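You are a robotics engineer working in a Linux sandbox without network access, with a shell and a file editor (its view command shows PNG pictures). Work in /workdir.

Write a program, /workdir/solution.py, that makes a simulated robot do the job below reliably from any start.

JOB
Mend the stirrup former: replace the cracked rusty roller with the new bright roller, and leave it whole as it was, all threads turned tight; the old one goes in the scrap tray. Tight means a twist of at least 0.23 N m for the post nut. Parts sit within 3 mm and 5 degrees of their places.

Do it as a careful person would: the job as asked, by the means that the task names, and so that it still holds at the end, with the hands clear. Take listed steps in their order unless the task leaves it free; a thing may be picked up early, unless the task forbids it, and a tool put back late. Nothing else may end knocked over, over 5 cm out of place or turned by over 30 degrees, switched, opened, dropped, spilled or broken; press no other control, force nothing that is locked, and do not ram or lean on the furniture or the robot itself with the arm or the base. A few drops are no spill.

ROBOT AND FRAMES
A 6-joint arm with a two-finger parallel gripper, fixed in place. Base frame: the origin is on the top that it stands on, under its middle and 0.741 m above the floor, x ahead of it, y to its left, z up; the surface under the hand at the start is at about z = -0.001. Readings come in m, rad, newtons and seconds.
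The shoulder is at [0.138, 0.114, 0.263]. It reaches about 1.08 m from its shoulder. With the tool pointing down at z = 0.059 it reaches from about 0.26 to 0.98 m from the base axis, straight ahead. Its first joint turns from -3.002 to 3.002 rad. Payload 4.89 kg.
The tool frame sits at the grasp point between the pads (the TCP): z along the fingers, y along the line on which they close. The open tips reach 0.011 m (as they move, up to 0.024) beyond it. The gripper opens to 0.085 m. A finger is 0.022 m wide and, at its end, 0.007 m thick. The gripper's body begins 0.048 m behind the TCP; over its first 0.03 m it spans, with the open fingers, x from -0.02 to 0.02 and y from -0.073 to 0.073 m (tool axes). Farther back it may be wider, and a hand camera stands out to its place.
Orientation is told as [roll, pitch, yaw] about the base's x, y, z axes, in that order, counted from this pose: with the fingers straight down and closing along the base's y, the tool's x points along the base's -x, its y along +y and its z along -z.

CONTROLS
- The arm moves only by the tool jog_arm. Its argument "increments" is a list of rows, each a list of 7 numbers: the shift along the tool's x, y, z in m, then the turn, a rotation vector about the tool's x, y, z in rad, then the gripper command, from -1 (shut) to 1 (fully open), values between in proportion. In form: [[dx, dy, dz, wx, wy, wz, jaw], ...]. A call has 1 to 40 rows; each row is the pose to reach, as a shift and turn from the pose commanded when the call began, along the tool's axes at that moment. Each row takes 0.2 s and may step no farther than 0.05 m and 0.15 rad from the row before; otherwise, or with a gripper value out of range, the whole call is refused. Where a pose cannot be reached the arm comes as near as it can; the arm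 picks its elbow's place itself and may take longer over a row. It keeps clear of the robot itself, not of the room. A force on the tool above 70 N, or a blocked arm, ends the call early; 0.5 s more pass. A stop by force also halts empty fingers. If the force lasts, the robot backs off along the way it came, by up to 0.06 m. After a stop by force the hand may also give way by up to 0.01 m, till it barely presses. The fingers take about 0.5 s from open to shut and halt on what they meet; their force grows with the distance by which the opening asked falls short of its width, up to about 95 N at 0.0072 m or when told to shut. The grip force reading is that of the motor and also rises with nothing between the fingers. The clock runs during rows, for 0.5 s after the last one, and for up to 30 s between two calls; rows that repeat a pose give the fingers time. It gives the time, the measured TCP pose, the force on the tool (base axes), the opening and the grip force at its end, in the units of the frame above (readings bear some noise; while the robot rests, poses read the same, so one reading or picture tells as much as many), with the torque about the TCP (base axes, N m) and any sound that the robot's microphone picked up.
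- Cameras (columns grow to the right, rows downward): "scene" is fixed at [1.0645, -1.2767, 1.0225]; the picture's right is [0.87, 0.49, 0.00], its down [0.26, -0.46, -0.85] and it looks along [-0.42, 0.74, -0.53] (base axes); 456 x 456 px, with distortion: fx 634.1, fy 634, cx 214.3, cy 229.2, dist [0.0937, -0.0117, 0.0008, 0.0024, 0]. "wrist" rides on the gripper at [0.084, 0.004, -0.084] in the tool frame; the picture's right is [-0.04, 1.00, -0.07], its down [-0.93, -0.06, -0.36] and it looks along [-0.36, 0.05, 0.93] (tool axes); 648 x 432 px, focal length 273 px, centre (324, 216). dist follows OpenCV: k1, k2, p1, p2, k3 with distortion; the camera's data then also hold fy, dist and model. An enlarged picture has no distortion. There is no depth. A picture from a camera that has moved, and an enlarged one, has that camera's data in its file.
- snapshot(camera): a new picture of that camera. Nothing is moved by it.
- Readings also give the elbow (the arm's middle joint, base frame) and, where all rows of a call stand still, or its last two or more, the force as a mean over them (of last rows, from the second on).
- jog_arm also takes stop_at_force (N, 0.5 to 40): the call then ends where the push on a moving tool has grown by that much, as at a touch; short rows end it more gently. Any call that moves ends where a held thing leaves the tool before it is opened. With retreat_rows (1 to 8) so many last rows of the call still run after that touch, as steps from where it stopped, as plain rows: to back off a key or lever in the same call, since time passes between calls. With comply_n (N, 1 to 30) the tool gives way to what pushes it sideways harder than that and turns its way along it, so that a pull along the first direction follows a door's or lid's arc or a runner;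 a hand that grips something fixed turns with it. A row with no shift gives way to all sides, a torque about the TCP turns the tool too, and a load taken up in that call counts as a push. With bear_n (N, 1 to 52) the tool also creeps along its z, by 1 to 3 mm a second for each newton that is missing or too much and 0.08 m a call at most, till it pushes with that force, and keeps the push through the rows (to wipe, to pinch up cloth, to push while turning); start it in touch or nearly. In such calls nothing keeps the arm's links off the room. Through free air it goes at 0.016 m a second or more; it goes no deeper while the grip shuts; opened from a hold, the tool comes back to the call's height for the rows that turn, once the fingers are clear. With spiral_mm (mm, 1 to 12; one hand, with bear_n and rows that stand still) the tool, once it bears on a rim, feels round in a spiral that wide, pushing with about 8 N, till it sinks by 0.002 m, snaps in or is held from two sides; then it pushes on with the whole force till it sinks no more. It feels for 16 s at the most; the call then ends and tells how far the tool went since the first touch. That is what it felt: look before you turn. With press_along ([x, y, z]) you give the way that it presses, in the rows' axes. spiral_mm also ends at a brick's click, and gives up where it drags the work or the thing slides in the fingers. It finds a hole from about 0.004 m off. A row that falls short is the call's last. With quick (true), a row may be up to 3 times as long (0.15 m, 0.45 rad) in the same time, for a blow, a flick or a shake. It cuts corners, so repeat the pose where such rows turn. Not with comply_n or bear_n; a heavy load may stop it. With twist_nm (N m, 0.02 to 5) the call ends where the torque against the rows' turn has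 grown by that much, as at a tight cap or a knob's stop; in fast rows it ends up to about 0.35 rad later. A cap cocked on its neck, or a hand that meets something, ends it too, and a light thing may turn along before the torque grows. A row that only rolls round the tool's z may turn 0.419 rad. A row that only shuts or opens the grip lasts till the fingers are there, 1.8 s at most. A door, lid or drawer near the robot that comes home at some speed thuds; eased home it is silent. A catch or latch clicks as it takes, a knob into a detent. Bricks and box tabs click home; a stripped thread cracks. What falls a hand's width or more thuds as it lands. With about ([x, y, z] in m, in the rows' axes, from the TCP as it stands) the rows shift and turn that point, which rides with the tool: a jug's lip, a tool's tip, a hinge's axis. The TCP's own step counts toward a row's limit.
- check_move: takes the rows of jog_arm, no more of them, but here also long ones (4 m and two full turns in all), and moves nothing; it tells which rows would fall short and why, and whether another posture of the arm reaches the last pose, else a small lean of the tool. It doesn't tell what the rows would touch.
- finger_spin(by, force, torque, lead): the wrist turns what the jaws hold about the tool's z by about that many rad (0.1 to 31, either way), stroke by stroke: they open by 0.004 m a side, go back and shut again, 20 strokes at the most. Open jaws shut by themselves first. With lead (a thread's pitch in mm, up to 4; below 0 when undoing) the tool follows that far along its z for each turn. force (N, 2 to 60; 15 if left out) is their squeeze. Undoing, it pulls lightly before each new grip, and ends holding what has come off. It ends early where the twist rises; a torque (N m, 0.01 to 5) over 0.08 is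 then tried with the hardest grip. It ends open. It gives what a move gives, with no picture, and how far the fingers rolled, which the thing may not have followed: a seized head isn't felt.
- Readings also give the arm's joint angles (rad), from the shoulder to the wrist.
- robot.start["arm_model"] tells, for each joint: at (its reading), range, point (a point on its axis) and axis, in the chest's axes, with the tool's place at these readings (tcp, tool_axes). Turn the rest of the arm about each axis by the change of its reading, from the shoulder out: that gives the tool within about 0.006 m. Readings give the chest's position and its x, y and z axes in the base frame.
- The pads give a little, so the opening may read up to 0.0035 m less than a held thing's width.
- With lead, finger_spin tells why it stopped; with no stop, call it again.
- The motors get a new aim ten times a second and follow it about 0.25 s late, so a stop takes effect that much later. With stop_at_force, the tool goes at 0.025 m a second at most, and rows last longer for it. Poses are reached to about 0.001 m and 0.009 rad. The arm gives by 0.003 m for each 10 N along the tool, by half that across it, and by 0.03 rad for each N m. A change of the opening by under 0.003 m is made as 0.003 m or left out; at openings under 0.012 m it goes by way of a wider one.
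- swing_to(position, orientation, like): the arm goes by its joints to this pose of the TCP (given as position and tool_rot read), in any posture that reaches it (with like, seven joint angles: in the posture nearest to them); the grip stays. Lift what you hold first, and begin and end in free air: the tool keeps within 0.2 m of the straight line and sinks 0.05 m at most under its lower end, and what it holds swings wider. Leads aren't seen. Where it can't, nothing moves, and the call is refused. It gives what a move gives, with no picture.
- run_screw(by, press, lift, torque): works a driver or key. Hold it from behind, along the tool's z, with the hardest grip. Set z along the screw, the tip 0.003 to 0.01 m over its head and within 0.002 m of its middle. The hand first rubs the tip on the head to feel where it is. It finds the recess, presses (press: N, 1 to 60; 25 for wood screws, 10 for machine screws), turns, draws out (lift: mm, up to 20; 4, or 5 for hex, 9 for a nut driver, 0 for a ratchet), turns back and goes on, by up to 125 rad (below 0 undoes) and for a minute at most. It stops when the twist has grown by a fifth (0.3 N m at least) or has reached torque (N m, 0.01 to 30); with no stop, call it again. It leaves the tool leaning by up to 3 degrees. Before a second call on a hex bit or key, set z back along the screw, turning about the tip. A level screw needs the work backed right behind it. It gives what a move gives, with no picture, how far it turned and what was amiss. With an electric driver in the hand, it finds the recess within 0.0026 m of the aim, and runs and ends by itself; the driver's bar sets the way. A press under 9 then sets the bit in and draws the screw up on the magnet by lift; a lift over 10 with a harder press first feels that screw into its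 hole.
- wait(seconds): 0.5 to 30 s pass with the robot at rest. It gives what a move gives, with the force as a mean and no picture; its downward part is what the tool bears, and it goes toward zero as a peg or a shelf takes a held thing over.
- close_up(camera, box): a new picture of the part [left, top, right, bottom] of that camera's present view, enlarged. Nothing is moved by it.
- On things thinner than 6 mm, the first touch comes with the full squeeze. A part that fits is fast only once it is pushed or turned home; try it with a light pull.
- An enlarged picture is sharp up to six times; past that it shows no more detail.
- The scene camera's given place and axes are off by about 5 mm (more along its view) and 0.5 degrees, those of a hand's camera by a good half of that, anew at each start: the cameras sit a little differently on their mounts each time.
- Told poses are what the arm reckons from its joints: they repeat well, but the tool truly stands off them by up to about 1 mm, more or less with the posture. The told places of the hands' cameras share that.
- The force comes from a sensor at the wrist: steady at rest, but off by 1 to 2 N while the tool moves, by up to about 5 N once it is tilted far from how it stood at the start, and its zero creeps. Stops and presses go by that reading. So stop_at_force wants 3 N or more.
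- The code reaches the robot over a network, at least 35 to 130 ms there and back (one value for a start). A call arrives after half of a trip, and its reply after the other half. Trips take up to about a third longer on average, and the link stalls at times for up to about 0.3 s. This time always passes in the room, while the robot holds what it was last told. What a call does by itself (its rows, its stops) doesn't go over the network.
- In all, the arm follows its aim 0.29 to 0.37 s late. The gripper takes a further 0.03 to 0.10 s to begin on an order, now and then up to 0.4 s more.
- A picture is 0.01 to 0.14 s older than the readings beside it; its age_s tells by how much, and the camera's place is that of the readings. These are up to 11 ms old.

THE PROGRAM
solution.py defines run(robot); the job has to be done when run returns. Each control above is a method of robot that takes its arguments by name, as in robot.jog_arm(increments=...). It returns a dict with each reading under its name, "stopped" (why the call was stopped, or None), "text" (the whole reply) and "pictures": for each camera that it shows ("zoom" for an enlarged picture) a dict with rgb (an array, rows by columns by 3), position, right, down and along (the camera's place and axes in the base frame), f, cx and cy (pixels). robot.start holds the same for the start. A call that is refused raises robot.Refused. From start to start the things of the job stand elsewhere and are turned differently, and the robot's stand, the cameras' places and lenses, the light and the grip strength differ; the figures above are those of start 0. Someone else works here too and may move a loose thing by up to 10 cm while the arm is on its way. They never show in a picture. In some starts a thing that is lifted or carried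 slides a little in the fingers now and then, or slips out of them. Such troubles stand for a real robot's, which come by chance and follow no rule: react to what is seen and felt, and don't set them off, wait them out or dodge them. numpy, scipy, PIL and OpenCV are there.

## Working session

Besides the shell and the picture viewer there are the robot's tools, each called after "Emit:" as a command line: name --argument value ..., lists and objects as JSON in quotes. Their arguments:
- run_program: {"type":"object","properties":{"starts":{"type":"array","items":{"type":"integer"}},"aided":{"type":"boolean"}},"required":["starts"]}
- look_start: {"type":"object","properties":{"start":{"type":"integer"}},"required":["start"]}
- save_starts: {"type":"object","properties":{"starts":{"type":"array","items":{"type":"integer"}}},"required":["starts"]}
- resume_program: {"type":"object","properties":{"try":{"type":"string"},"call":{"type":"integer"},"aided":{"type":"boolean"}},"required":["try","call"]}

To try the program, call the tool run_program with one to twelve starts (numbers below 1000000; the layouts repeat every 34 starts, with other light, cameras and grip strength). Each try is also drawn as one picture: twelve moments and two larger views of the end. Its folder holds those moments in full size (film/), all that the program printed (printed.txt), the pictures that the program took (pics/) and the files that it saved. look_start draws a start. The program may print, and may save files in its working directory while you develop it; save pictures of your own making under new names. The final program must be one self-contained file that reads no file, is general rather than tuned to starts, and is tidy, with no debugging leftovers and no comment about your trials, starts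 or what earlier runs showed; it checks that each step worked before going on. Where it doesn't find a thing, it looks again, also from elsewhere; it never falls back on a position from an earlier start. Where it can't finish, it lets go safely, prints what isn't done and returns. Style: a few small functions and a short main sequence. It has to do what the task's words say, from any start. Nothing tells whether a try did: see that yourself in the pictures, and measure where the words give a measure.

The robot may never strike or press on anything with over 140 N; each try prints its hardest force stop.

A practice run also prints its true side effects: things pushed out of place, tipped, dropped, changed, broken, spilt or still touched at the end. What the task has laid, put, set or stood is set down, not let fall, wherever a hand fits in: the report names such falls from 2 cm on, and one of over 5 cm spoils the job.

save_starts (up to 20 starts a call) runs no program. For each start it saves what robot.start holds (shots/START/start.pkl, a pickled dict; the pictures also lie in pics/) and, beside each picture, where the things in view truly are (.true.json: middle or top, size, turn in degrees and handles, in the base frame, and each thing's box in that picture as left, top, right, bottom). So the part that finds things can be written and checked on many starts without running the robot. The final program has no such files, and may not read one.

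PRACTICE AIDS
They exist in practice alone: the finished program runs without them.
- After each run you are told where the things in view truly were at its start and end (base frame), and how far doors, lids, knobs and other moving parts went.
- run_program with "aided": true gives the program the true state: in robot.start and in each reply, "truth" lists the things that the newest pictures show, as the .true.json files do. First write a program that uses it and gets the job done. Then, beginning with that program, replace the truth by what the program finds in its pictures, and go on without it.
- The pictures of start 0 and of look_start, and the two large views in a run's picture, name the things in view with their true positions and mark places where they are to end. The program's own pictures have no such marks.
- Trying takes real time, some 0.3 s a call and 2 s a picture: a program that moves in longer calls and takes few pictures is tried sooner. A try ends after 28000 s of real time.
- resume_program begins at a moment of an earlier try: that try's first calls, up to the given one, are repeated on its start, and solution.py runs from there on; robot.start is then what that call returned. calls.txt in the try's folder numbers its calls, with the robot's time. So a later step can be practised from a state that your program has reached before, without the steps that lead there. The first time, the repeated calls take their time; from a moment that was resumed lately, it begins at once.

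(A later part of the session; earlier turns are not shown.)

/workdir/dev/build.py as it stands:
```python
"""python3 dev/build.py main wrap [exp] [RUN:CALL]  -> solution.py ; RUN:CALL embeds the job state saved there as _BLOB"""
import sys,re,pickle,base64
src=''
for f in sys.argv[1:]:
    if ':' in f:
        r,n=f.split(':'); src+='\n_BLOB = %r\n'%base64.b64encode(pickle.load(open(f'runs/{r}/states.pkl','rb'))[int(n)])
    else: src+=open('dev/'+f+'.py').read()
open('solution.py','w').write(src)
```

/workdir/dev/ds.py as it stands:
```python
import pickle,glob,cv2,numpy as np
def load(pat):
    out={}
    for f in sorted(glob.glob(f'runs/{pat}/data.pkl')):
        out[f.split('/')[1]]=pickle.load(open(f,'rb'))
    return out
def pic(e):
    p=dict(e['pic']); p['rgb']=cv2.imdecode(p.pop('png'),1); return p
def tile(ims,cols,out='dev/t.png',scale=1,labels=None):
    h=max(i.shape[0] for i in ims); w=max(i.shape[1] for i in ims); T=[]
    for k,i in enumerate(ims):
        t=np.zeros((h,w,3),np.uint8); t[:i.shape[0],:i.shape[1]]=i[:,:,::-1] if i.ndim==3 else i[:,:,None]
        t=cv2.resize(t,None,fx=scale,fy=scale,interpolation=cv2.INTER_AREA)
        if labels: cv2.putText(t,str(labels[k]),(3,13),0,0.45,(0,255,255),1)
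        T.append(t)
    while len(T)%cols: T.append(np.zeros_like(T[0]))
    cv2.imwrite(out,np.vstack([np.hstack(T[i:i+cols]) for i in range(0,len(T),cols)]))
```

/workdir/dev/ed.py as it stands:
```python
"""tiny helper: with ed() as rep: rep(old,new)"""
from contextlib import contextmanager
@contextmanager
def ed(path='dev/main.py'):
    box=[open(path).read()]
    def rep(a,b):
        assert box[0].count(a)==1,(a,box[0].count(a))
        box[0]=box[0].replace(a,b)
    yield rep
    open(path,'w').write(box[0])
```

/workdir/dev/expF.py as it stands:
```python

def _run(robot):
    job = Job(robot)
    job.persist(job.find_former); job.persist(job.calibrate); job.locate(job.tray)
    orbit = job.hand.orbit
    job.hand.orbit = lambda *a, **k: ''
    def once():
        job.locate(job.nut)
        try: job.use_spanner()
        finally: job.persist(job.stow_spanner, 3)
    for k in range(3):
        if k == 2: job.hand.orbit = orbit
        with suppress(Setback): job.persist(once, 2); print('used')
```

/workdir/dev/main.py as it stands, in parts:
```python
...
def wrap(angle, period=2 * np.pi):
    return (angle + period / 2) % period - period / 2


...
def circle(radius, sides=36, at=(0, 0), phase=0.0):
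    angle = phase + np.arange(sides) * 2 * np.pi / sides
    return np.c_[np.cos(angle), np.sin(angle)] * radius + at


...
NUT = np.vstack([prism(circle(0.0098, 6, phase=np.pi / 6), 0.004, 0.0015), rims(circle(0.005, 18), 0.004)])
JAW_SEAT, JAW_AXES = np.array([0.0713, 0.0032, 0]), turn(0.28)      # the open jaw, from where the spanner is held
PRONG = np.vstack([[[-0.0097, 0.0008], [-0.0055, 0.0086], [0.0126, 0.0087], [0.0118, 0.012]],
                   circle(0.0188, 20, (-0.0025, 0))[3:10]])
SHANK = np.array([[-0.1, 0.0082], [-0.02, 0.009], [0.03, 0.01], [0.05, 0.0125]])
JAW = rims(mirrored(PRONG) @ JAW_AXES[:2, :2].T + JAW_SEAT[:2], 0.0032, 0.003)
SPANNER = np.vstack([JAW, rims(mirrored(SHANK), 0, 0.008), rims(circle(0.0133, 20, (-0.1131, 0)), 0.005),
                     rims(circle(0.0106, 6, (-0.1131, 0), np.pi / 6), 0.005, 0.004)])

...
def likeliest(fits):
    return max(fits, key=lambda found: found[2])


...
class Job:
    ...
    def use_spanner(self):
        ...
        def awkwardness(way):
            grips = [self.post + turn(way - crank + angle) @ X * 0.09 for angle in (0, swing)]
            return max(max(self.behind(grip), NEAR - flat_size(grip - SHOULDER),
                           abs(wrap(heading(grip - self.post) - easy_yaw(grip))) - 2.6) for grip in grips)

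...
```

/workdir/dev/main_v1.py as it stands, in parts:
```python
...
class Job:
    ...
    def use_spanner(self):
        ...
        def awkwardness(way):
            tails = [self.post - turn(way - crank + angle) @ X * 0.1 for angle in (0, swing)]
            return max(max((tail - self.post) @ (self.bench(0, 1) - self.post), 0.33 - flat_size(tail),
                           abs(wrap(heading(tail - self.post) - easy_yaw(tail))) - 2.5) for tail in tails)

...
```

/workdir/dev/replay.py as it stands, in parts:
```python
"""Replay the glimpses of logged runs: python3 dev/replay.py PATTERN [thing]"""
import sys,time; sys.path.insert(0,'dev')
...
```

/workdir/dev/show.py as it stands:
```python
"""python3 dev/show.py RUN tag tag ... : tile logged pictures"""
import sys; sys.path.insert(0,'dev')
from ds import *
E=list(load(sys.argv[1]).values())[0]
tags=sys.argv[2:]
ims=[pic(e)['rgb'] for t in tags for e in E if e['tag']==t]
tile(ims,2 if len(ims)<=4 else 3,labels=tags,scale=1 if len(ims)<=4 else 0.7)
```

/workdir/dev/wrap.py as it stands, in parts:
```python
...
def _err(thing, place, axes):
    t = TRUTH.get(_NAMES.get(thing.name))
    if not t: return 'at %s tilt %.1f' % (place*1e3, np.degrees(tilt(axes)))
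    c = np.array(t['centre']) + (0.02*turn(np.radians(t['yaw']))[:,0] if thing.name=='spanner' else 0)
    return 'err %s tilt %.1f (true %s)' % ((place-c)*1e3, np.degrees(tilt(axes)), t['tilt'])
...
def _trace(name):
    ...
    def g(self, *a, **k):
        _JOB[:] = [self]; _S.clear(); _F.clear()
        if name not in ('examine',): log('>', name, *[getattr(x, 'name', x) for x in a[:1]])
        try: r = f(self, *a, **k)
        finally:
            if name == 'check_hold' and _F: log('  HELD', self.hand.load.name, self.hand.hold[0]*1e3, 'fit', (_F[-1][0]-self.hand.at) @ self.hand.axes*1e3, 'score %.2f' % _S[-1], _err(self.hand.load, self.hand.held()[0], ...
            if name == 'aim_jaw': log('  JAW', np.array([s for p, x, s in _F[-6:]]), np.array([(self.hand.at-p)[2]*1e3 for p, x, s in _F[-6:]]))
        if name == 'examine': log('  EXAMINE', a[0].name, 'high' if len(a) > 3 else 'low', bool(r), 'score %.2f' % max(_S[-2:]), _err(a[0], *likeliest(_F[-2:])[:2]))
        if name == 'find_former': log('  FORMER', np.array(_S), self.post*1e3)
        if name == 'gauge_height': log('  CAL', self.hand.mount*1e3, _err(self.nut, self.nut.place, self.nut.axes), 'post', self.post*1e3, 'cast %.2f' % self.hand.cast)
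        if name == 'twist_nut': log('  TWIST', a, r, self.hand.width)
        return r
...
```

```bash
cd /workdir && python3 - <<'EOF'
import sys; sys.path.insert(0,'dev')
from ed import ed
with ed() as rep:
    rep("np.array([0.0713, 0.0032, 0])","np.array([0.0833, 0.0032, 0])")
    rep("[[-0.1, 0.0082], [-0.02, 0.009], [0.03, 0.01], [0.05, 0.0125]]","[[-0.088, 0.0082], [-0.008, 0.009], [0.042, 0.01], [0.062, 0.0125]]")
    rep("circle(0.0133, 20, (-0.1131, 0))","circle(0.0133, 20, (-0.1011, 0))")
    rep("circle(0.0106, 6, (-0.1131, 0)","circle(0.0106, 6, (-0.1011, 0)")
    rep("@ X * 0.09 for angle","@ X * 0.1 for angle")
with ed('dev/wrap.py') as rep:
    rep("0.02*turn","0.008*turn"); rep("max(_S[-2:]), _err(a[0], *likeliest(_F[-2:])","max(_S[-3:]), _err(a[0], *likeliest(_F[-3:])")
with ed('dev/replay.py') as rep: rep("0.02*turn","0.008*turn")
EOF
sed -i 's/for k in range(3):/for k in (1, 2):/' dev/expF.py; python3 dev/build.py main wrap expF; awk 'length>120' dev/main.py
```

```text
(no output)
```

Emit:
run_program --starts '[132,16,19,28,8,23]' --aided true

```text
start 132: the program ran to its end; ended at 320 s after 177 calls; force stops 0; side effects: none; picture: runs/040_start132/film.png
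truly, at the start (base frame, m): bright roller middle [0.576, -0.121, 0.014], turned 53.0 degrees; brass collar middle [0.45, 0.007, 0.059], turned -38.0 degrees; post nut middle [0.45, 0.007, 0.068], turned -38.0 degrees; cracked rusty roller middle [0.45, 0.007, 0.036], turned -38.0 degrees; mend tray top [0.612, -0.247, 0.002], turned 141.0 degrees; scrap tray middle [0.612, -0.247, 0.016], turned 141.0 degrees; stirrup former lever middle [0.392, 0.081, 0.018], turned to 0.0 degrees (shut 0.0, open 100.0); combination spanner middle [0.718, -0.125, 0.012], turned -68.0 degrees
truly, at the end (base frame, m): bright roller middle [0.576, -0.121, 0.014], turned 53.0 degrees; mend tray top [0.612, -0.247, 0.002], turned 141.0 degrees; combination spanner middle [0.717, -0.125, 0.012], turned -68.0 degrees; scrap tray middle [0.612, -0.247, 0.016], turned 141.0 degrees; leaflet middle [0.816, 0.084, 0.131], turned -29.0 degrees; stirrup former lever middle [0.392, 0.081, 0.018], turned to 0.0 degrees (shut 0.0, open 100.0)
truly, parts that move: stirrup former lever turns from 0 (shut) to 100 (open) degrees: 0 at the start, 0 to 0 on the way, 0 at the end
Setback: the fingers did not get down beside the spanner.
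used
Setback: the spanner did not go onto the nut.
used

start 16: the program ran to its end; ended at 197 s after 115 calls; force stops 0; side effects: none; picture: runs/040_start16/film.png
truly, at the start (base frame, m): bright roller middle [0.289, -0.169, 0.01], turned 81.0 degrees; brass collar middle [0.357, -0.025, 0.054], turned -48.0 degrees; post nut middle [0.357, -0.025, 0.064], turned -48.0 degrees; cracked rusty roller middle [0.357, -0.025, 0.032], turned -48.0 degrees; mend tray top [0.407, -0.257, -0.002], turned -21.0 degrees; leaflet middle [0.628, 0.174, 0.127], turned -50.0 degrees; stirrup former lever middle [0.313, 0.057, 0.013], turned to 0.0 degrees (shut 0.0, open 100.0)
truly, at the end (base frame, m): bright roller middle [0.289, -0.169, 0.01], turned 81.0 degrees; brass collar middle [0.357, -0.025, 0.054], turned -48.0 degrees; cracked rusty roller middle [0.357, -0.025, 0.032], turned -48.0 degrees; mend tray top [0.407, -0.257, -0.002], turned -21.0 degrees; combination spanner middle [0.604, -0.201, 0.013], turned -68.0 degrees; scrap tray middle [0.407, -0.257, 0.012], turned -21.0 degrees; leaflet middle [0.628, 0.174, 0.127], turned -50.0 degrees; stirrup former lever middle [0.313, 0.057, 0.013], turned to 0.0 degrees (shut 0.0, open 100.0)
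truly, parts that move: stirrup former lever turns from 0 (shut) to 100 (open) degrees: 0 at the start, 0 to 0 on the way, 0 at the end
used
used

start 19: the program ran to its end; ended at 242 s after 142 calls; force stops 0; side effects: none; picture: runs/040_start19/film.png
truly, at the start (base frame, m): bright roller middle [0.396, -0.304, 0.009], turned 51.0 degrees; brass collar middle [0.305, -0.117, 0.053], turned -44.0 degrees; post nut middle [0.305, -0.117, 0.063], turned -44.0 degrees; cracked rusty roller middle [0.305, -0.117, 0.031], turned -44.0 degrees; mend tray top [0.47, -0.424, -0.003], turned -20.0 degrees; leaflet middle [0.554, 0.007, 0.126], turned -43.0 degrees; combination spanner middle [0.563, -0.253, 0.012], turned -43.0 degrees; stirrup former lever middle [0.255, -0.038, 0.012], turned to 0.0 degrees (shut 0.0, open 100.0)
truly, at the end (base frame, m): bright roller middle [0.396, -0.304, 0.009], turned 51.0 degrees; brass collar middle [0.305, -0.117, 0.053], turned -44.0 degrees; post nut middle [0.305, -0.117, 0.063], turned -14.0 degrees; cracked rusty roller middle [0.305, -0.117, 0.031], turned -44.0 degrees; mend tray top [0.47, -0.424, -0.003], turned -20.0 degrees; combination spanner middle [0.565, -0.255, 0.012], turned -52.0 degrees; scrap tray middle [0.47, -0.424, 0.011], turned -20.0 degrees; leaflet middle [0.554, 0.007, 0.126], turned -43.0 degrees; stirrup former lever middle [0.255, -0.038, 0.012], turned to 0.0 degrees (shut 0.0, open 100.0)
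truly, parts that move: stirrup former lever turns from 0 (shut) to 100 (open) degrees: 0 at the start, 0 to 0 on the way, 0 at the end
used
Setback: the spanner slipped out of the fingers.
used

start 28: the program ran to its end; ended at 327 s after 189 calls; force stops 0; side effects: none; picture: runs/040_start28/film.png
truly, at the start (base frame, m): bright roller middle [0.078, 0.674, 0.007], turned 117.0 degrees; brass collar middle [0.229, 0.605, 0.051], turned -135.0 degrees; post nut middle [0.229, 0.605, 0.061], turned -135.0 degrees; cracked rusty roller middle [0.229, 0.605, 0.029], turned -135.0 degrees; mend tray top [0.003, 0.594, -0.005], turned 144.0 degrees; leaflet middle [0.362, 0.352, 0.124], turned -132.0 degrees
truly, at the end (base frame, m): bright roller middle [0.078, 0.674, 0.007], turned 117.0 degrees; brass collar middle [0.229, 0.605, 0.051], turned -135.0 degrees; post nut middle [0.229, 0.605, 0.061], turned -135.0 degrees; cracked rusty roller middle [0.229, 0.605, 0.029], turned -135.0 degrees; mend tray top [0.003, 0.594, -0.005], turned 144.0 degrees; combination spanner middle [0.085, 0.353, 0.01], turned -137.0 degrees; leaflet middle [0.362, 0.352, 0.124], turned -132.0 degrees; scrap tray middle [0.003, 0.594, 0.009], turned 144.0 degrees; stirrup former lever middle [0.31, 0.653, 0.01], turned to 0.0 degrees (shut 0.0, open 100.0)
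truly, parts that move: stirrup former lever turns from 0 (shut) to 100 (open) degrees: 0 at the start, 0 to 0 on the way, 0 at the end
Setback: the spanner slipped out of the fingers.
used
used

start 8: the program ran to its end; ended at 211 s after 116 calls; force stops 0; side effects: none; picture: runs/040_start8/film.png
truly, at the start (base frame, m): bright roller middle [0.403, -0.288, 0.013], turned 131.0 degrees; brass collar middle [0.343, -0.076, 0.057], turned -49.0 degrees; post nut middle [0.343, -0.076, 0.067], turned -49.0 degrees; cracked rusty roller middle [0.343, -0.076, 0.034], turned -49.0 degrees; mend tray top [0.528, -0.339, 0.001], turned -49.0 degrees; leaflet middle [0.675, -0.014, 0.13], turned -37.0 degrees; combination spanner middle [0.587, -0.234, 0.016], turned -48.0 degrees; stirrup former lever middle [0.3, 0.008, 0.016], turned to 0.0 degrees (shut 0.0, open 100.0); scrap tray middle [0.528, -0.339, 0.014], turned -49.0 degrees
truly, at the end (base frame, m): bright roller middle [0.403, -0.288, 0.013], turned 131.0 degrees; brass collar middle [0.342, -0.076, 0.057], turned -49.0 degrees; post nut middle [0.343, -0.076, 0.067], turned -19.0 degrees; cracked rusty roller middle [0.343, -0.076, 0.034], turned -49.0 degrees; mend tray top [0.528, -0.339, 0.001], turned -49.0 degrees; combination spanner middle [0.587, -0.234, 0.016], turned -49.0 degrees; scrap tray middle [0.528, -0.339, 0.014], turned -49.0 degrees; leaflet middle [0.675, -0.014, 0.13], turned -37.0 degrees; stirrup former lever middle [0.3, 0.008, 0.016], turned to 0.0 degrees (shut 0.0, open 100.0)
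truly, parts that move: stirrup former lever turns from 0 (shut) to 100 (open) degrees: 0 at the start, 0 to 0 on the way, 0 at the end
used
used

start 23: the program ran to its end; ended at 198 s after 114 calls; force stops 0; side effects: none; picture: runs/040_start23/film.png
truly, at the start (base frame, m): bright roller middle [0.511, -0.461, 0.008], turned -39.0 degrees; brass collar middle [0.364, -0.566, 0.052], turned 95.0 degrees; post nut middle [0.364, -0.566, 0.062], turned 95.0 degrees; cracked rusty roller middle [0.364, -0.566, 0.029], turned 95.0 degrees; mend tray top [0.368, -0.354, -0.004], turned 82.0 degrees; leaflet middle [0.123, -0.53, 0.124], turned 90.0 degrees; stirrup former lever middle [0.349, -0.659, 0.011], turned to 0.0 degrees (shut 0.0, open 100.0)
truly, at the end (base frame, m): bright roller middle [0.511, -0.461, 0.008], turned -39.0 degrees; brass collar middle [0.364, -0.566, 0.052], turned 95.0 degrees; post nut middle [0.364, -0.566, 0.062], turned 125.0 degrees; cracked rusty roller middle [0.364, -0.566, 0.029], turned 95.0 degrees; mend tray top [0.368, -0.354, -0.004], turned 82.0 degrees; combination spanner middle [0.268, -0.305, 0.011], turned 84.0 degrees; scrap tray middle [0.368, -0.354, 0.009], turned 82.0 degrees; leaflet middle [0.123, -0.53, 0.124], turned 90.0 degrees; stirrup former lever middle [0.349, -0.659, 0.011], turned to 0.0 degrees (shut 0.0, open 100.0)
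truly, parts that move: stirrup former lever turns from 0 (shut) to 100 (open) degrees: 0 at the start, 0 to 0 on the way, 0 at the end
used
used
```

```bash
cd /workdir && python3 dev/jaw.py "040_*" | cut -c1-190; for r in 040_start132 040_start28; do echo $r; grep -E -B1 "  JAW|PRINT|> straddle" runs/$r/log.txt | grep -v "^--" | sed 's/rows \[.*\] ->//' | cut -c1-140; done
```

```text
start132 85 went 18.3 -> 37.3 in 1 score 0.48 seat in hand [97.3 -3.9 22.1] seat-post [-35.9   0.6  75.4] yaw-nut: true 1.0 fit 0.4 hand -1.2 way 0.2 tt 2 w 0.0175
start132 124 went 18.6 -> 26.0 in 1 score 0.48 seat in hand [96.7 -3.2 22.7] seat-post [-36.6   0.4  75.9] yaw-nut: true 1.1 fit 1.4 hand -0.7 way -0.2 tt 2 w 0.0175
start132 163 went 34.9 -> 34.9 in 0 score 0.51 seat in hand [98.2 -3.6 22. ] seat-post [-35.8   0.7  76.1] yaw-nut: true 1.0 fit 0.2 hand -1.3 way -0.9 tt 2 w 0.0175
start16 63 went 34.9 -> 34.9 in 0 score 0.56 seat in hand [82.5 -2.8 17.8] seat-post [-36.2   0.6  75.9] yaw-nut: true 1.0 fit 1.3 hand -0.8 way -0.6 tt 2 w 0.0179
start16 101 went 34.5 -> 34.5 in 0 score 0.56 seat in hand [81.9 -2.9 17.7] seat-post [-35.8   0.6  74.8] yaw-nut: true 1.1 fit 0.7 hand -1.1 way -1.0 tt 2 w 0.0179
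start19 63 went 34.2 -> 34.2 in 0 score 0.58 seat in hand [84.4 -2.7 12.7] seat-post [-35.3  -0.3  76.3] yaw-nut: true 1.0 fit 1.2 hand -0.5 way 0.1 tt 2 w 0.018
start19 127 went 27.3 -> 35.6 in 1 score 0.56 seat in hand [83.4 -3.2 12.8] seat-post [-36.2  -0.2  75.8] yaw-nut: true 1.0 fit -0.1 hand -0.8 way -0.5 tt 2 w 0.018
start23 62 went 35.4 -> 35.4 in 0 score 0.56 seat in hand [85.4 -3.7 12.8] seat-post [-35.9  -0.2  76.4] yaw-nut: true 1.0 fit 0.5 hand -1.5 way 0.0 tt 1 w 0.0179
start23 100 went 34.6 -> 34.6 in 0 score 0.54 seat in hand [85.1 -3.5 14.2] seat-post [-35.5   0.3  74.6] yaw-nut: true -0.0 fit 0.4 hand -1.7 way -0.5 tt 1 w 0.0179
start28 136 went 35.3 -> 35.3 in 0 score 0.41 seat in hand [84.6  1.3 12.4] seat-post [-36.7   1.7  75.8] yaw-nut: true -29.0 fit -27.7 hand -29.3 way -0.3 tt 178 w 0.0179
start28 174 went 17.9 -> 41.2 in 1 score 0.43 seat in hand [83.8  1.6 13. ] seat-post [-36.7   1.2  75.5] yaw-nut: true -29.0 fit -27.3 hand -29.0 way -0.9 tt 178 w 0.0179
start8 63 went 17.4 -> 36.5 in 1 score 0.55 seat in hand [84.1 -4.2 13.3] seat-post [-35.8  -1.3  75.1] yaw-nut: true 1.0 fit -0.7 hand -1.0 way 4.0 tt 2 w 0.0181
start8 102 went 34.5 -> 34.5 in 0 score 0.54 seat in hand [84.2 -3.2 13.6] seat-post [-35.8  -0.4  76. ] yaw-nut: true 1.0 fit 2.6 hand -0.9 way 0.9 tt 3 w 0.0181
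040_start132
  EXAMINE spanner low True score 0.42 err [-1.84 -1.59  0.31] tilt 6.5 (true 5)
> straddle spanner
  EXAMINE spanner low True score 0.45 err [-1.71 -1.62  0.78] tilt 6.3 (true 5)
PRINT Setback: the fingers did not get down beside the spanner.
  EXAMINE spanner low True score 0.39 err [-2.16 -1.38  1.54] tilt 5.0 (true 5)
> straddle spanner
82 jog_arm 3  t 119.1 p [0.4762, -0.1242, 0.1007] r [0.002, 0.079, -1.469] F [0.1, 0.1, -0.7] T [0.0, 0.03, 0.02] w 0.0175 g 42.8 
  JAW [0.48 0.47 0.48 0.28 0.28 0.31] [2.17 2.35 2.17 1.53 1.57 1.22]
84 jog_arm 2  t 120.5 p [0.4762, -0.1242, 0.0885] r [0.002, 0.079, -1.469] F [0.3, -0.3, -0.4] T [0.04, 0.04, 0.02] w 0.0175 g 42.6 
  JAW [0.48 0.48 0.48 0.3  0.3  0.3 ] [2.15 2.16 2.14 1.97 1.96 1.98]
  EXAMINE spanner low True score 0.42 err [-1.44 -1.28  1.13] tilt 5.6 (true 6)
PRINT used
  EXAMINE spanner low True score 0.43 err [-1.5  -1.09  1.31] tilt 5.6 (true 6)
> straddle spanner
121 jog_arm 3  t 207.9 p [0.4742, -0.1246, 0.101] r [0.004, 0.082, -1.478] F [0.6, 0.4, -0.7] T [-0.08, 0.1, 0.0] w 0.0175 g 42.3 
  JAW [0.5  0.5  0.5  0.32 0.32 0.32] [4.2  4.2  4.2  3.53 3.54 3.54]
123 jog_arm 2  t 209.3 p [0.4744, -0.1247, 0.0894] r [0.002, 0.082, -1.478] F [0.4, -0.3, -0.4] T [0.02, 0.08, 0.02] w 0.0175 g 43.1 
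  JAW [0.48 0.48 0.48 0.33 0.33 0.33] [3.07 3.07 3.06 2.95 2.99 2.97]
  EXAMINE spanner low True score 0.41 err [-1.95 -1.08  1.47] tilt 5.2 (true 6)
PRINT Setback: the spanner did not go onto the nut.
  EXAMINE spanner low True score 0.42 err [-1.67 -1.15  1.57] tilt 4.6 (true 6)
> straddle spanner
160 jog_arm 3  t 280.0 p [0.4639, -0.1268, 0.1009] r [0.002, 0.078, -1.559] F [0.5, 0.2, -0.4] T [-0.04, 0.09, -0.02] w 0.0175 g 42.2 
  JAW [0.45 0.45 0.45 0.3  0.3  0.3 ] [0.9  0.96 0.91 0.62 0.66 0.59]
162 jog_arm 2  t 281.3 p [0.464, -0.1268, 0.0891] r [0.002, 0.078, -1.559] F [0.5, 0.2, -0.5] T [-0.04, 0.09, -0.01] w 0.0175 g 42.8 
  JAW [0.52 0.52 0.52 0.35 0.35 0.35] [2.43 2.44 2.42 2.16 2.19 2.14]
  EXAMINE spanner low True score 0.41 err [-1.05 -1.27  0.79] tilt 5.8 (true 5)
PRINT used
040_start28
  EXAMINE spanner low True score 0.49 err [-0.8   2.27  1.06] tilt 0.3 (true 2)
> straddle spanner
  EXAMINE spanner low True score 0.46 err [ 1.68  0.78 -0.75] tilt 8.4 (true 174)
> straddle spanner
  EXAMINE spanner low True score 0.49 err [0.43 0.77 1.43] tilt 0.4 (true 178)
PRINT Setback: the spanner slipped out of the fingers.
  EXAMINE spanner low True score 0.48 err [0.47 0.55 1.02] tilt 0.8 (true 178)
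> straddle spanner
133 jog_arm 2  t 206.2 p [0.241, 0.724, 0.095] r [-0.002, -0.035, 1.583] F [-0.1, -0.2, -0.7] T [0.0, -0.03, 0.0] w 0.0179 g 66.5 
  JAW [0.57 0.57 0.57 0.4  0.4  0.4 ] [-5.85 -5.85 -5.85 -5.53 -5.54 -5.54]
135 jog_arm 2  t 207.6 p [0.2409, 0.7239, 0.0827] r [-0.002, -0.035, 1.583] F [-0.4, 0.2, -0.9] T [-0.04, -0.06, 0.0] w 0.0179 g 66.3 
  JAW [0.56 0.57 0.56 0.41 0.41 0.41] [1.74 2.64 2.65 3.05 3.03 3.03]
  EXAMINE spanner low True score 0.49 err [0.06 0.59 0.98] tilt 0.3 (true 178)
PRINT used
  EXAMINE spanner low True score 0.49 err [0.04 0.51 1.08] tilt 1.0 (true 178)
> straddle spanner
171 jog_arm 3  t 275.0 p [0.2393, 0.7238, 0.0934] r [0.002, -0.023, 1.589] F [-0.2, -0.3, -0.5] T [0.04, -0.03, -0.01] w 0.0179 g 62.9 
  JAW [0.57 0.57 0.57 0.39 0.39 0.36] [-6.94 -6.96 -6.95 -6.84 -6.82 -6.63]
173 jog_arm 2  t 276.4 p [0.2403, 0.7234, 0.082] r [0.002, -0.023, 1.589] F [0.1, -0.1, -0.7] T [0.01, 0.01, 0.01] w 0.0179 g 63.4 
  JAW [0.59 0.59 0.59 0.43 0.42 0.42] [3.22 3.22 3.23 3.48 3.29 3.38]
  EXAMINE spanner low True score 0.51 err [1.08 0.13 0.89] tilt 0.5 (true 178)
PRINT used
```

```bash
cd /workdir && for r in runs/039_* runs/040_*; do grep -A3 -E "\] 10 -> .*stopped" $r/log.txt | grep -v "^--" | sed 's/jog_arm.*-> t/t/; s/ w 0.*//' | sed "s/^/${r:14} /" | cut -c1-150; done; python3 dev/show.py 040_start28 172 134
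```

```text
109 63 t 93.4 p [0.4227, -0.1199, 0.0849] r [0.002, 0.007, -1.646] F [-0.1, -0.8, 0.0] T [0.14, -0.02, -0.01]
109 64 t 112.2 p [0.4173, -0.1017, 0.0864] r [-0.021, -0.015, -1.672] F [2.3, -12.8, -1.7] T [-0.19, 0.07, -0.17]
109      | the tool went since the first touch: [-0.0017, 0.001, 0.0014]
109 65 t 114.5 p [0.4238, -0.1331, 0.0846] r [-0.024, -0.002, -1.664] F [0.6, -0.7, 0.0] T [0.1, 0.09, -0.01]
109 102 t 184.1 p [0.4218, -0.1193, 0.0838] r [0.002, -0.004, -1.665] F [0.5, -0.9, -0.5] T [0.12, 0.09, 0.01]
109 103 t 188.2 p [0.418, -0.1015, 0.0845] r [0.003, -0.023, -1.665] F [0.0, -1.0, 0.3] T [0.13, 0.0, -0.02]
109      | the tool went since the first touch: [-0.0038, 0.0177, 0.0002]
109 104 t 190.4 p [0.4245, -0.1368, 0.0849] r [0.003, -0.023, -1.667] F [0.4, -0.3, -0.4] T [0.06, 0.09, -0.01]
109 141 t 259.1 p [0.4224, -0.1199, 0.0843] r [0.0, 0.005, -1.658] F [-0.4, -1.4, 0.3] T [0.17, -0.04, 0.0]
109 142 t 262.9 p [0.4179, -0.1018, 0.0844] r [0.005, -0.014, -1.663] F [0.5, -0.1, 0.1] T [0.0, 0.08, 0.0]
109      | the tool went since the first touch: [-0.0045, 0.0179, 0.0001]
109 143 t 267.6 p [0.4565, -0.0932, 0.0845] r [0.0, -0.014, -1.108] F [-1.1, -3.3, 0.4] T [0.14, 0.09, 0.15]
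16 63 t 93.6 p [0.3581, -0.1134, 0.0891] r [0.0, -0.021, -1.641] F [0.5, -0.3, -1.7] T [0.06, 0.08, 0.01]
16 64 t 99.0 p [0.3543, -0.0951, 0.0887] r [-0.02, -0.033, -1.646] F [0.2, -0.5, -1.8] T [0.06, 0.03, 0.01]
16      | the tool went since the first touch: [-0.0038, 0.0183, -0.0007]
16 65 t 101.3 p [0.3623, -0.1304, 0.0882] r [-0.02, -0.033, -1.646] F [0.6, 0.7, -2.3] T [-0.08, 0.09, 0.0]
26 156 t 260.4 p [0.407, -0.1431, 0.0859] r [0.004, 0.06, -1.622] F [-0.1, -0.8, -0.8] T [0.11, -0.05, -0.02]
26 157 t 273.4 p [0.4034, -0.13, 0.0925] r [-0.035, 0.026, -1.639] F [0.4, -1.1, -1.3] T [0.1, 0.01, -0.03]
26      | the tool went since the first touch: [-0.0013, 0.0055, 0.0069]
26 158 t 278.1 p [0.4387, -0.1212, 0.092] r [-0.028, 0.036, -1.089] F [0.5, -4.3, 0.2] T [0.05, -0.02, 0.05]
132 85 t 125.9 p [0.4693, -0.1073, 0.0887] r [0.004, 0.075, -1.472] F [0.1, -0.3, -0.9] T [0.03, 0.04, 0.01]
132 86 t 144.8 p [0.4615, -0.0899, 0.089] r [0.028, 0.082, -1.471] F [3.1, -12.2, 0.2] T [-0.13, 0.03, -0.08]
132      | the tool went since the first touch: [-0.0007, 0.0004, -0.0002]
132 87 t 147.2 p [0.4737, -0.1194, 0.0873] r [0.012, 0.089, -1.471] F [0.0, 0.1, -0.9] T [-0.02, 0.03, -0.01]
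132 124 t 214.7 p [0.4678, -0.1073, 0.0887] r [0.0, 0.077, -1.482] F [0.3, -0.2, -0.6] T [0.04, 0.04, 0.01]
132 125 t 217.4 p [0.4641, -0.1008, 0.0891] r [-0.007, 0.068, -1.494] F [0.5, -0.8, -0.8] T [0.11, 0.1, -0.05]
132      | the tool went since the first touch: [-0.0031, 0.0058, 0.0001]
132 126 t 219.8 p [0.4771, -0.1344, 0.0894] r [-0.007, 0.067, -1.493] F [0.4, 0.5, -0.5] T [-0.09, 0.07, 0.01]
19 127 t 206.0 p [0.3119, -0.2087, 0.0845] r [0.004, -0.028, -1.565] F [0.0, -1.0, -0.7] T [0.0, -0.03, -0.01]
19 128 t 210.2 p [0.31, -0.2006, 0.0847] r [0.004, -0.052, -1.562] F [-0.4, -1.8, -1.1] T [0.05, -0.04, 0.01]
19      | the tool went since the first touch: [-0.0016, 0.0079, -0.0002]
19 129 t 214.9 p [0.3525, -0.1864, 0.0857] r [0.005, -0.056, -1.012] F [-1.4, -1.7, -0.3] T [0.02, -0.08, 0.1]
28 174 t 281.6 p [0.2354, 0.7062, 0.0828] r [0.002, -0.023, 1.59] F [-0.1, 0.0, -0.4] T [-0.01, 0.0, -0.02]
28 175 t 297.6 p [0.2275, 0.6842, 0.0853] r [-0.004, -0.05, 1.616] F [0.4, 1.3, -0.4] T [-0.15, 0.05, -0.01]
28      | the tool went since the first touch: [-0.0034, -0.005, 0.003]
28 176 t 302.3 p [0.1866, 0.6714, 0.085] r [-0.005, -0.048, 2.164] F [0.6, 0.5, -0.1] T [-0.13, 0.05, 0.0]
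8 63 t 95.3 p [0.3427, -0.1766, 0.0873] r [0.005, -0.019, -1.656] F [0.2, -1.2, -1.5] T [-0.06, 0.08, 0.05]
8 64 t 103.7 p [0.3389, -0.1579, 0.0853] r [0.0, -0.03, -1.663] F [0.3, -1.8, -0.3] T [-0.04, 0.12, 0.04]
8      | the tool went since the first touch: [-0.0046, 0.0185, -0.0022]
8 65 t 106.0 p [0.3459, -0.1931, 0.0853] r [0.0, -0.03, -1.663] F [0.4, 0.8, -1.1] T [-0.17, 0.08, 0.01]
```

```bash
cd /workdir && python3 - <<'EOF'
import sys; sys.path.insert(0,'dev')
from ed import ed
with ed() as rep:
    rep("engaged, yaw = (seated - hand.at) @ forward < 0.004,","engaged, yaw = abs((seated - hand.at) @ forward) < 0.004,")
EOF
awk 'length>120' dev/main.py; python3 -m pyflakes dev/main.py 2>&1 | head; cp dev/main.py solution.py; cp dev/main.py dev/main_041.py
```

```text
python3.13: No module named pyflakes
```

Emit:
run_program --starts '[143,161,162,166,139,152,164,142,155,156,144,149]'

```text
start 143: the program ran to its end; ended at 1010 s after 436 calls; force stops 0; side effects: none; picture: runs/041_start143/film.png
truly, at the start (base frame, m): bright roller middle [0.504, -0.191, 0.009], turned 149.0 degrees; brass collar middle [0.421, -0.029, 0.054], turned -48.0 degrees; post nut middle [0.421, -0.029, 0.063], turned -48.0 degrees; cracked rusty roller middle [0.421, -0.029, 0.031], turned -48.0 degrees; mend tray top [0.609, -0.29, -0.003], turned -45.0 degrees; scrap tray middle [0.609, -0.29, 0.011], turned -45.0 degrees; combination spanner middle [0.647, -0.17, 0.012], turned -17.0 degrees; stirrup former lever middle [0.377, 0.054, 0.013], turned to 0.0 degrees (shut 0.0, open 100.0)
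truly, at the end (base frame, m): bright roller middle [0.42, -0.03, 0.031], turned 149.0 degrees; brass collar middle [0.421, -0.03, 0.054], turned 104.0 degrees; post nut middle [0.421, -0.029, 0.064], turned -2.0 degrees; cracked rusty roller middle [0.61, -0.288, 0.013], turned -49.0 degrees; mend tray top [0.609, -0.29, -0.003], turned -45.0 degrees; combination spanner middle [0.65, -0.17, 0.01], turned -10.0 degrees; leaflet middle [0.793, -0.012, 0.126], turned -32.0 degrees; scrap tray middle [0.609, -0.29, 0.011], turned -45.0 degrees
truly, parts that move: stirrup former lever turns from 0 (shut) to 100 (open) degrees: 0 at the start, 0 to 0 on the way, 0 at the end
Setback: the spanner was not found.
The former is mended.

start 161: the program ran to its end; ended at 812 s after 276 calls; force stops 0; side effects: none; picture: runs/041_start161/film.png
truly, at the start (base frame, m): bright roller middle [0.42, -0.306, 0.008], turned -103.0 degrees; brass collar middle [0.416, -0.062, 0.052], turned -44.0 degrees; post nut middle [0.416, -0.062, 0.062], turned -44.0 degrees; cracked rusty roller middle [0.416, -0.062, 0.029], turned -44.0 degrees; mend tray top [0.613, -0.314, -0.004], turned -112.0 degrees; scrap tray middle [0.613, -0.314, 0.009], turned -112.0 degrees
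truly, at the end (base frame, m): bright roller middle [0.416, -0.062, 0.029], turned -103.0 degrees; brass collar middle [0.415, -0.062, 0.052], turned 72.0 degrees; post nut middle [0.416, -0.062, 0.062], turned -78.0 degrees; cracked rusty roller middle [0.614, -0.312, 0.012], turned -44.0 degrees; mend tray top [0.613, -0.314, -0.004], turned -112.0 degrees; scrap tray middle [0.613, -0.314, 0.009], turned -112.0 degrees; combination spanner middle [0.678, -0.17, 0.007], turned -16.0 degrees; leaflet middle [0.781, -0.043, 0.124], turned -30.0 degrees
truly, parts that move: stirrup former lever turns from 0 (shut) to 100 (open) degrees: 0 at the start, 0 to 0 on the way, 0 at the end
The former is mended.

start 162: the program ran to its end; ended at 787 s after 313 calls; force stops 1, the hardest at 91 N; side effects: none; picture: runs/041_start162/film.png
truly, at the start (base frame, m): bright roller middle [0.539, -0.002, 0.011], turned -105.0 degrees; brass collar middle [0.405, -0.063, 0.055], turned -47.0 degrees; post nut middle [0.405, -0.063, 0.065], turned -47.0 degrees; cracked rusty roller middle [0.405, -0.063, 0.032], turned -47.0 degrees; mend tray top [0.536, -0.363, -0.001], turned -33.0 degrees; combination spanner middle [0.622, -0.182, 0.014], turned -101.0 degrees; scrap tray middle [0.536, -0.363, 0.012], turned -33.0 degrees; leaflet middle [0.803, -0.007, 0.127], turned -46.0 degrees; stirrup former lever middle [0.359, 0.018, 0.014], turned to 0.0 degrees (shut 0.0, open 100.0)
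truly, at the end (base frame, m): bright roller middle [0.406, -0.063, 0.032], turned -104.0 degrees; brass collar middle [0.405, -0.063, 0.055], turned 94.0 degrees; post nut middle [0.405, -0.063, 0.065], turned -63.0 degrees; cracked rusty roller middle [0.538, -0.364, 0.015], turned -47.0 degrees; mend tray top [0.536, -0.363, -0.001], turned -33.0 degrees; scrap tray middle [0.536, -0.363, 0.012], turned -33.0 degrees; combination spanner middle [0.622, -0.182, 0.014], turned -101.0 degrees
truly, parts that move: stirrup former lever turns from 0 (shut) to 100 (open) degrees: 0 at the start, 0 to 0 on the way, 0 at the end
Setback: the bright roller was not gripped.
The former is mended.

start 166: the program ran to its end; ended at 756 s after 262 calls; force stops 0; side effects: none; picture: runs/041_start166/film.png
truly, at the start (base frame, m): bright roller middle [0.576, -0.121, 0.014], turned 53.0 degrees; brass collar middle [0.45, 0.007, 0.059], turned -38.0 degrees; post nut middle [0.45, 0.007, 0.068], turned -38.0 degrees; cracked rusty roller middle [0.45, 0.007, 0.036], turned -38.0 degrees; mend tray top [0.612, -0.247, 0.002], turned 141.0 degrees; scrap tray middle [0.612, -0.247, 0.016], turned 141.0 degrees
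truly, at the end (base frame, m): bright roller middle [0.45, 0.006, 0.036], turned 53.0 degrees; brass collar middle [0.45, 0.007, 0.059], turned 80.0 degrees; post nut middle [0.45, 0.007, 0.069], turned -66.0 degrees; cracked rusty roller middle [0.613, -0.245, 0.018], turned -38.0 degrees; mend tray top [0.612, -0.247, 0.002], turned 141.0 degrees; scrap tray middle [0.612, -0.247, 0.016], turned 141.0 degrees; combination spanner middle [0.717, -0.126, 0.012], turned -68.0 degrees
truly, parts that move: stirrup former lever turns from 0 (shut) to 100 (open) degrees: 0 at the start, 0 to 0 on the way, 0 at the end
Setback: the collar slipped out of the fingers.
The former is mended.

start 139: the program ran to its end; ended at 829 s after 328 calls; force stops 0; side effects: none; picture: runs/041_start139/film.png
truly, at the start (base frame, m): bright roller middle [0.429, -0.415, 0.011], turned -117.0 degrees; brass collar middle [0.363, -0.589, 0.055], turned 95.0 degrees; post nut middle [0.363, -0.589, 0.065], turned 95.0 degrees; cracked rusty roller middle [0.363, -0.589, 0.032], turned 95.0 degrees; mend tray top [0.421, -0.234, -0.001], turned 94.0 degrees; scrap tray middle [0.421, -0.234, 0.012], turned 94.0 degrees; combination spanner middle [0.256, -0.364, 0.013], turned 125.0 degrees; leaflet middle [0.05, -0.455, 0.127], turned 98.0 degrees
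truly, at the end (base frame, m): bright roller middle [0.363, -0.59, 0.032], turned -137.0 degrees; brass collar middle [0.363, -0.59, 0.055], turned 115.0 degrees; post nut middle [0.363, -0.589, 0.065], turned -16.0 degrees; cracked rusty roller middle [0.42, -0.236, 0.015], turned 95.0 degrees; mend tray top [0.421, -0.234, -0.001], turned 94.0 degrees; combination spanner middle [0.256, -0.364, 0.013], turned 125.0 degrees; leaflet middle [0.05, -0.455, 0.127], turned 98.0 degrees; scrap tray middle [0.421, -0.234, 0.012], turned 94.0 degrees
truly, parts that move: stirrup former lever turns from 0 (shut) to 100 (open) degrees: 0 at the start, 0 to 0 on the way, 0 at the end
The former is mended.

start 152: the program ran to its end; ended at 832 s after 345 calls; force stops 1, the hardest at 82 N; side effects: none; picture: runs/041_start152/film.png
truly, at the start (base frame, m): bright roller middle [0.289, -0.169, 0.01], turned 81.0 degrees; brass collar middle [0.357, -0.025, 0.054], turned -48.0 degrees; post nut middle [0.357, -0.025, 0.064], turned -48.0 degrees; cracked rusty roller middle [0.357, -0.025, 0.032], turned -48.0 degrees; mend tray top [0.407, -0.257, -0.002], turned -21.0 degrees; leaflet middle [0.628, 0.174, 0.127], turned -50.0 degrees; combination spanner middle [0.605, -0.202, 0.013], turned -68.0 degrees
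truly, at the end (base frame, m): bright roller middle [0.357, -0.025, 0.032], turned 110.0 degrees; brass collar middle [0.357, -0.026, 0.054], turned -43.0 degrees; post nut middle [0.357, -0.025, 0.064], turned -14.0 degrees; cracked rusty roller middle [0.41, -0.256, 0.014], turned -48.0 degrees; mend tray top [0.407, -0.257, -0.002], turned -21.0 degrees; combination spanner middle [0.606, -0.201, 0.013], turned -68.0 degrees; scrap tray middle [0.407, -0.257, 0.012], turned -21.0 degrees
truly, parts that move: stirrup former lever turns from 0 (shut) to 100 (open) degrees: 0 at the start, 0 to 0 on the way, 0 at the end
The former is mended.

start 164: the program ran to its end; ended at 931 s after 384 calls; force stops 0; side effects: none; picture: runs/041_start164/film.png
truly, at the start (base frame, m): bright roller middle [0.079, 0.674, 0.007], turned 117.0 degrees; brass collar middle [0.23, 0.605, 0.051], turned -135.0 degrees; post nut middle [0.23, 0.605, 0.061], turned -135.0 degrees; cracked rusty roller middle [0.23, 0.605, 0.029], turned -135.0 degrees; mend tray top [0.003, 0.594, -0.005], turned 144.0 degrees; combination spanner middle [0.088, 0.35, 0.01], turned -135.0 degrees; leaflet middle [0.362, 0.352, 0.124], turned -132.0 degrees; scrap tray middle [0.003, 0.594, 0.009], turned 144.0 degrees; stirrup former lever middle [0.31, 0.653, 0.01], turned to 0.0 degrees (shut 0.0, open 100.0)
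truly, at the end (base frame, m): bright roller middle [0.23, 0.604, 0.029], turned 114.0 degrees; brass collar middle [0.229, 0.605, 0.051], turned 94.0 degrees; post nut middle [0.23, 0.605, 0.061], turned -22.0 degrees; cracked rusty roller middle [0.004, 0.591, 0.011], turned -138.0 degrees; mend tray top [0.003, 0.594, -0.005], turned 144.0 degrees; combination spanner middle [0.087, 0.349, 0.01], turned -135.0 degrees; leaflet middle [0.362, 0.352, 0.124], turned -132.0 degrees; scrap tray middle [0.003, 0.594, 0.009], turned 144.0 degrees; stirrup former lever middle [0.31, 0.653, 0.01], turned to 0.0 degrees (shut 0.0, open 100.0)
truly, parts that move: stirrup former lever turns from 0 (shut) to 100 (open) degrees: 0 at the start, 0 to 0 on the way, 0 at the end
Setback: the nut slipped out of the fingers.
The former is mended.

start 142: the program ran to its end; ended at 800 s after 293 calls; force stops 1, the hardest at 70 N; side effects: none; picture: runs/041_start142/film.png
truly, at the start (base frame, m): bright roller middle [0.276, -0.348, 0.008], turned 40.0 degrees; brass collar middle [0.314, -0.204, 0.052], turned -52.0 degrees; post nut middle [0.314, -0.204, 0.062], turned -52.0 degrees; cracked rusty roller middle [0.314, -0.204, 0.029], turned -52.0 degrees; mend tray top [0.472, -0.495, -0.004], turned -65.0 degrees; combination spanner middle [0.567, -0.377, 0.011], turned -42.0 degrees; leaflet middle [0.593, -0.086, 0.125], turned -67.0 degrees; scrap tray middle [0.472, -0.495, 0.009], turned -65.0 degrees; stirrup former lever middle [0.276, -0.118, 0.011], turned to 0.0 degrees (shut 0.0, open 100.0)
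truly, at the end (base frame, m): bright roller middle [0.314, -0.204, 0.029], turned 40.0 degrees; brass collar middle [0.314, -0.204, 0.052], turned -77.0 degrees; post nut middle [0.314, -0.204, 0.062], turned -68.0 degrees; cracked rusty roller middle [0.473, -0.494, 0.012], turned -52.0 degrees; mend tray top [0.472, -0.495, -0.004], turned -65.0 degrees; scrap tray middle [0.472, -0.495, 0.009], turned -65.0 degrees; combination spanner middle [0.567, -0.377, 0.011], turned -42.0 degrees
truly, parts that move: stirrup former lever turns from 0 (shut) to 100 (open) degrees: 0 at the start, 0 to 0 on the way, 0 at the end
The former is mended.

start 155: the program ran to its end; ended at 827 s after 264 calls; force stops 0; side effects: none; picture: runs/041_start155/film.png
truly, at the start (base frame, m): bright roller middle [0.396, -0.304, 0.009], turned 51.0 degrees; brass collar middle [0.305, -0.117, 0.053], turned -44.0 degrees; post nut middle [0.305, -0.117, 0.063], turned -44.0 degrees; cracked rusty roller middle [0.305, -0.117, 0.031], turned -44.0 degrees; mend tray top [0.47, -0.424, -0.003], turned -20.0 degrees; leaflet middle [0.554, 0.007, 0.126], turned -43.0 degrees; stirrup former lever middle [0.255, -0.038, 0.012], turned to 0.0 degrees (shut 0.0, open 100.0)
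truly, at the end (base frame, m): bright roller middle [0.305, -0.117, 0.031], turned 86.0 degrees; brass collar middle [0.305, -0.117, 0.053], turned 110.0 degrees; post nut middle [0.305, -0.117, 0.063], turned -66.0 degrees; cracked rusty roller middle [0.47, -0.421, 0.013], turned -83.0 degrees; mend tray top [0.47, -0.424, -0.003], turned -20.0 degrees; scrap tray middle [0.47, -0.424, 0.011], turned -20.0 degrees; combination spanner middle [0.563, -0.253, 0.012], turned -43.0 degrees
truly, parts that move: stirrup former lever turns from 0 (shut) to 100 (open) degrees: 0 at the start, 0 to 0 on the way, 0 at the end
The former is mended.

start 156: the program ran to its end; ended at 900 s after 366 calls; force stops 0; side effects: none; picture: runs/041_start156/film.png
truly, at the start (base frame, m): bright roller middle [0.413, -0.284, 0.016], turned 167.0 degrees; brass collar middle [0.306, -0.137, 0.06], turned -46.0 degrees; post nut middle [0.306, -0.137, 0.07], turned -46.0 degrees; cracked rusty roller middle [0.306, -0.137, 0.037], turned -46.0 degrees; mend tray top [0.518, -0.428, 0.004], turned -81.0 degrees; leaflet middle [0.602, -0.058, 0.132], turned -56.0 degrees; combination spanner middle [0.572, -0.284, 0.018], turned -58.0 degrees; scrap tray middle [0.518, -0.428, 0.017], turned -81.0 degrees; stirrup former lever middle [0.259, -0.056, 0.019], turned to 0.0 degrees (shut 0.0, open 100.0)
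truly, at the end (base frame, m): bright roller middle [0.307, -0.137, 0.037], turned -162.0 degrees; brass collar middle [0.307, -0.137, 0.06], turned -107.0 degrees; post nut middle [0.306, -0.137, 0.07], turned -3.0 degrees; cracked rusty roller middle [0.518, -0.427, 0.02], turned -76.0 degrees; mend tray top [0.518, -0.428, 0.004], turned -81.0 degrees; combination spanner middle [0.571, -0.283, 0.018], turned -57.0 degrees; leaflet middle [0.602, -0.058, 0.132], turned -56.0 degrees; scrap tray middle [0.518, -0.428, 0.017], turned -81.0 degrees
truly, parts that move: stirrup former lever turns from 0 (shut) to 100 (open) degrees: 0 at the start, 0 to 0 on the way, 0 at the end
Setback: the nut did not get down to its place.
The former is mended.

start 144: the program ran to its end; ended at 867 s after 339 calls; force stops 0; side effects: none; picture: runs/041_start144/film.png
truly, at the start (base frame, m): bright roller middle [0.403, -0.288, 0.013], turned 131.0 degrees; brass collar middle [0.342, -0.076, 0.057], turned -49.0 degrees; post nut middle [0.342, -0.076, 0.067], turned -49.0 degrees; cracked rusty roller middle [0.342, -0.076, 0.034], turned -49.0 degrees; mend tray top [0.528, -0.339, 0.001], turned -49.0 degrees; stirrup former lever middle [0.3, 0.008, 0.016], turned to 0.0 degrees (shut 0.0, open 100.0); leaflet middle [0.675, -0.014, 0.13], turned -37.0 degrees
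truly, at the end (base frame, m): bright roller middle [0.343, -0.076, 0.034], turned 131.0 degrees; brass collar middle [0.343, -0.076, 0.057], turned 156.0 degrees; post nut middle [0.342, -0.076, 0.067], turned -132.0 degrees; cracked rusty roller middle [0.529, -0.337, 0.017], turned -49.0 degrees; mend tray top [0.528, -0.339, 0.001], turned -49.0 degrees; scrap tray middle [0.528, -0.339, 0.014], turned -49.0 degrees; combination spanner middle [0.587, -0.234, 0.016], turned -48.0 degrees; leaflet middle [0.675, -0.014, 0.13], turned -37.0 degrees
truly, parts that move: stirrup former lever turns from 0 (shut) to 100 (open) degrees: 0 at the start, 0 to 0 on the way, 0 at the end
Setback: the nut slipped out of the fingers.
Setback: the collar was not gripped.
Setback: the nut slipped out of the fingers.
The former is mended.

start 149: the program ran to its end; ended at 780 s after 264 calls; force stops 0; side effects: none; picture: runs/041_start149/film.png
truly, at the start (base frame, m): bright roller middle [0.479, -0.299, 0.014], turned -25.0 degrees; brass collar middle [0.431, -0.053, 0.058], turned -45.0 degrees; post nut middle [0.431, -0.053, 0.068], turned -45.0 degrees; cracked rusty roller middle [0.431, -0.053, 0.036], turned -45.0 degrees; mend tray top [0.622, -0.33, 0.002], turned -84.0 degrees; scrap tray middle [0.622, -0.33, 0.016], turned -84.0 degrees
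truly, at the end (base frame, m): bright roller middle [0.431, -0.053, 0.036], turned -25.0 degrees; brass collar middle [0.431, -0.053, 0.058], turned 92.0 degrees; post nut middle [0.431, -0.053, 0.068], turned -65.0 degrees; cracked rusty roller middle [0.623, -0.329, 0.018], turned -45.0 degrees; mend tray top [0.622, -0.33, 0.002], turned -84.0 degrees; scrap tray middle [0.622, -0.33, 0.016], turned -84.0 degrees; combination spanner middle [0.686, -0.193, 0.017], turned -44.0 degrees; leaflet middle [0.767, 0.01, 0.131], turned -46.0 degrees
truly, parts that move: stirrup former lever turns from 0 (shut) to 100 (open) degrees: 0 at the start, 0 to 0 on the way, 0 at the end
The former is mended.
```

```bash
cd /workdir && ls runs/041_start162 runs/041_start162/film; cat runs/041_start162/printed.txt | cut -c1-300; for r in 162 152 142; do echo $r; awk '{print $4}' runs/041_start$r/calls.txt | sort | uniq -c; awk 'NF>4' runs/041_start$r/calls.txt | head -20 | cut -c1-200; done; cat dev/pics.py
```

```text
runs/041_start162:
calls.txt
film
film.png
pics
printed.txt
solution.py

runs/041_start162/film:
00_0s.png
01_12s.png
02_41s.png
03_57s.png
04_81s.png
05_100s.png
06_181s.png
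07_322s.png
08_403s.png
09_475s.png
10_660s.png
11_787s.png
Setback: the bright roller was not gripped.
The former is mended.
162
     71 close_up
      6 finger_spin
    235 jog_arm
      1 snapshot
152
     76 close_up
      6 finger_spin
    262 jog_arm
      1 snapshot
142
     66 close_up
      7 finger_spin
    219 jog_arm
      1 snapshot
"""python3 dev/pics.py RUN n n n : tile the saved zoom pictures of a plain run"""
import sys; sys.path.insert(0,'dev')
from ds import *
tags=sys.argv[2:]
tile([cv2.imread(f'runs/{sys.argv[1]}/pics/{t}_zoom.png')[:,:,::-1] for t in tags],4 if len(tags)>6 else 3,labels=tags,scale=0.5 if len(tags)>6 else 0.65)
```

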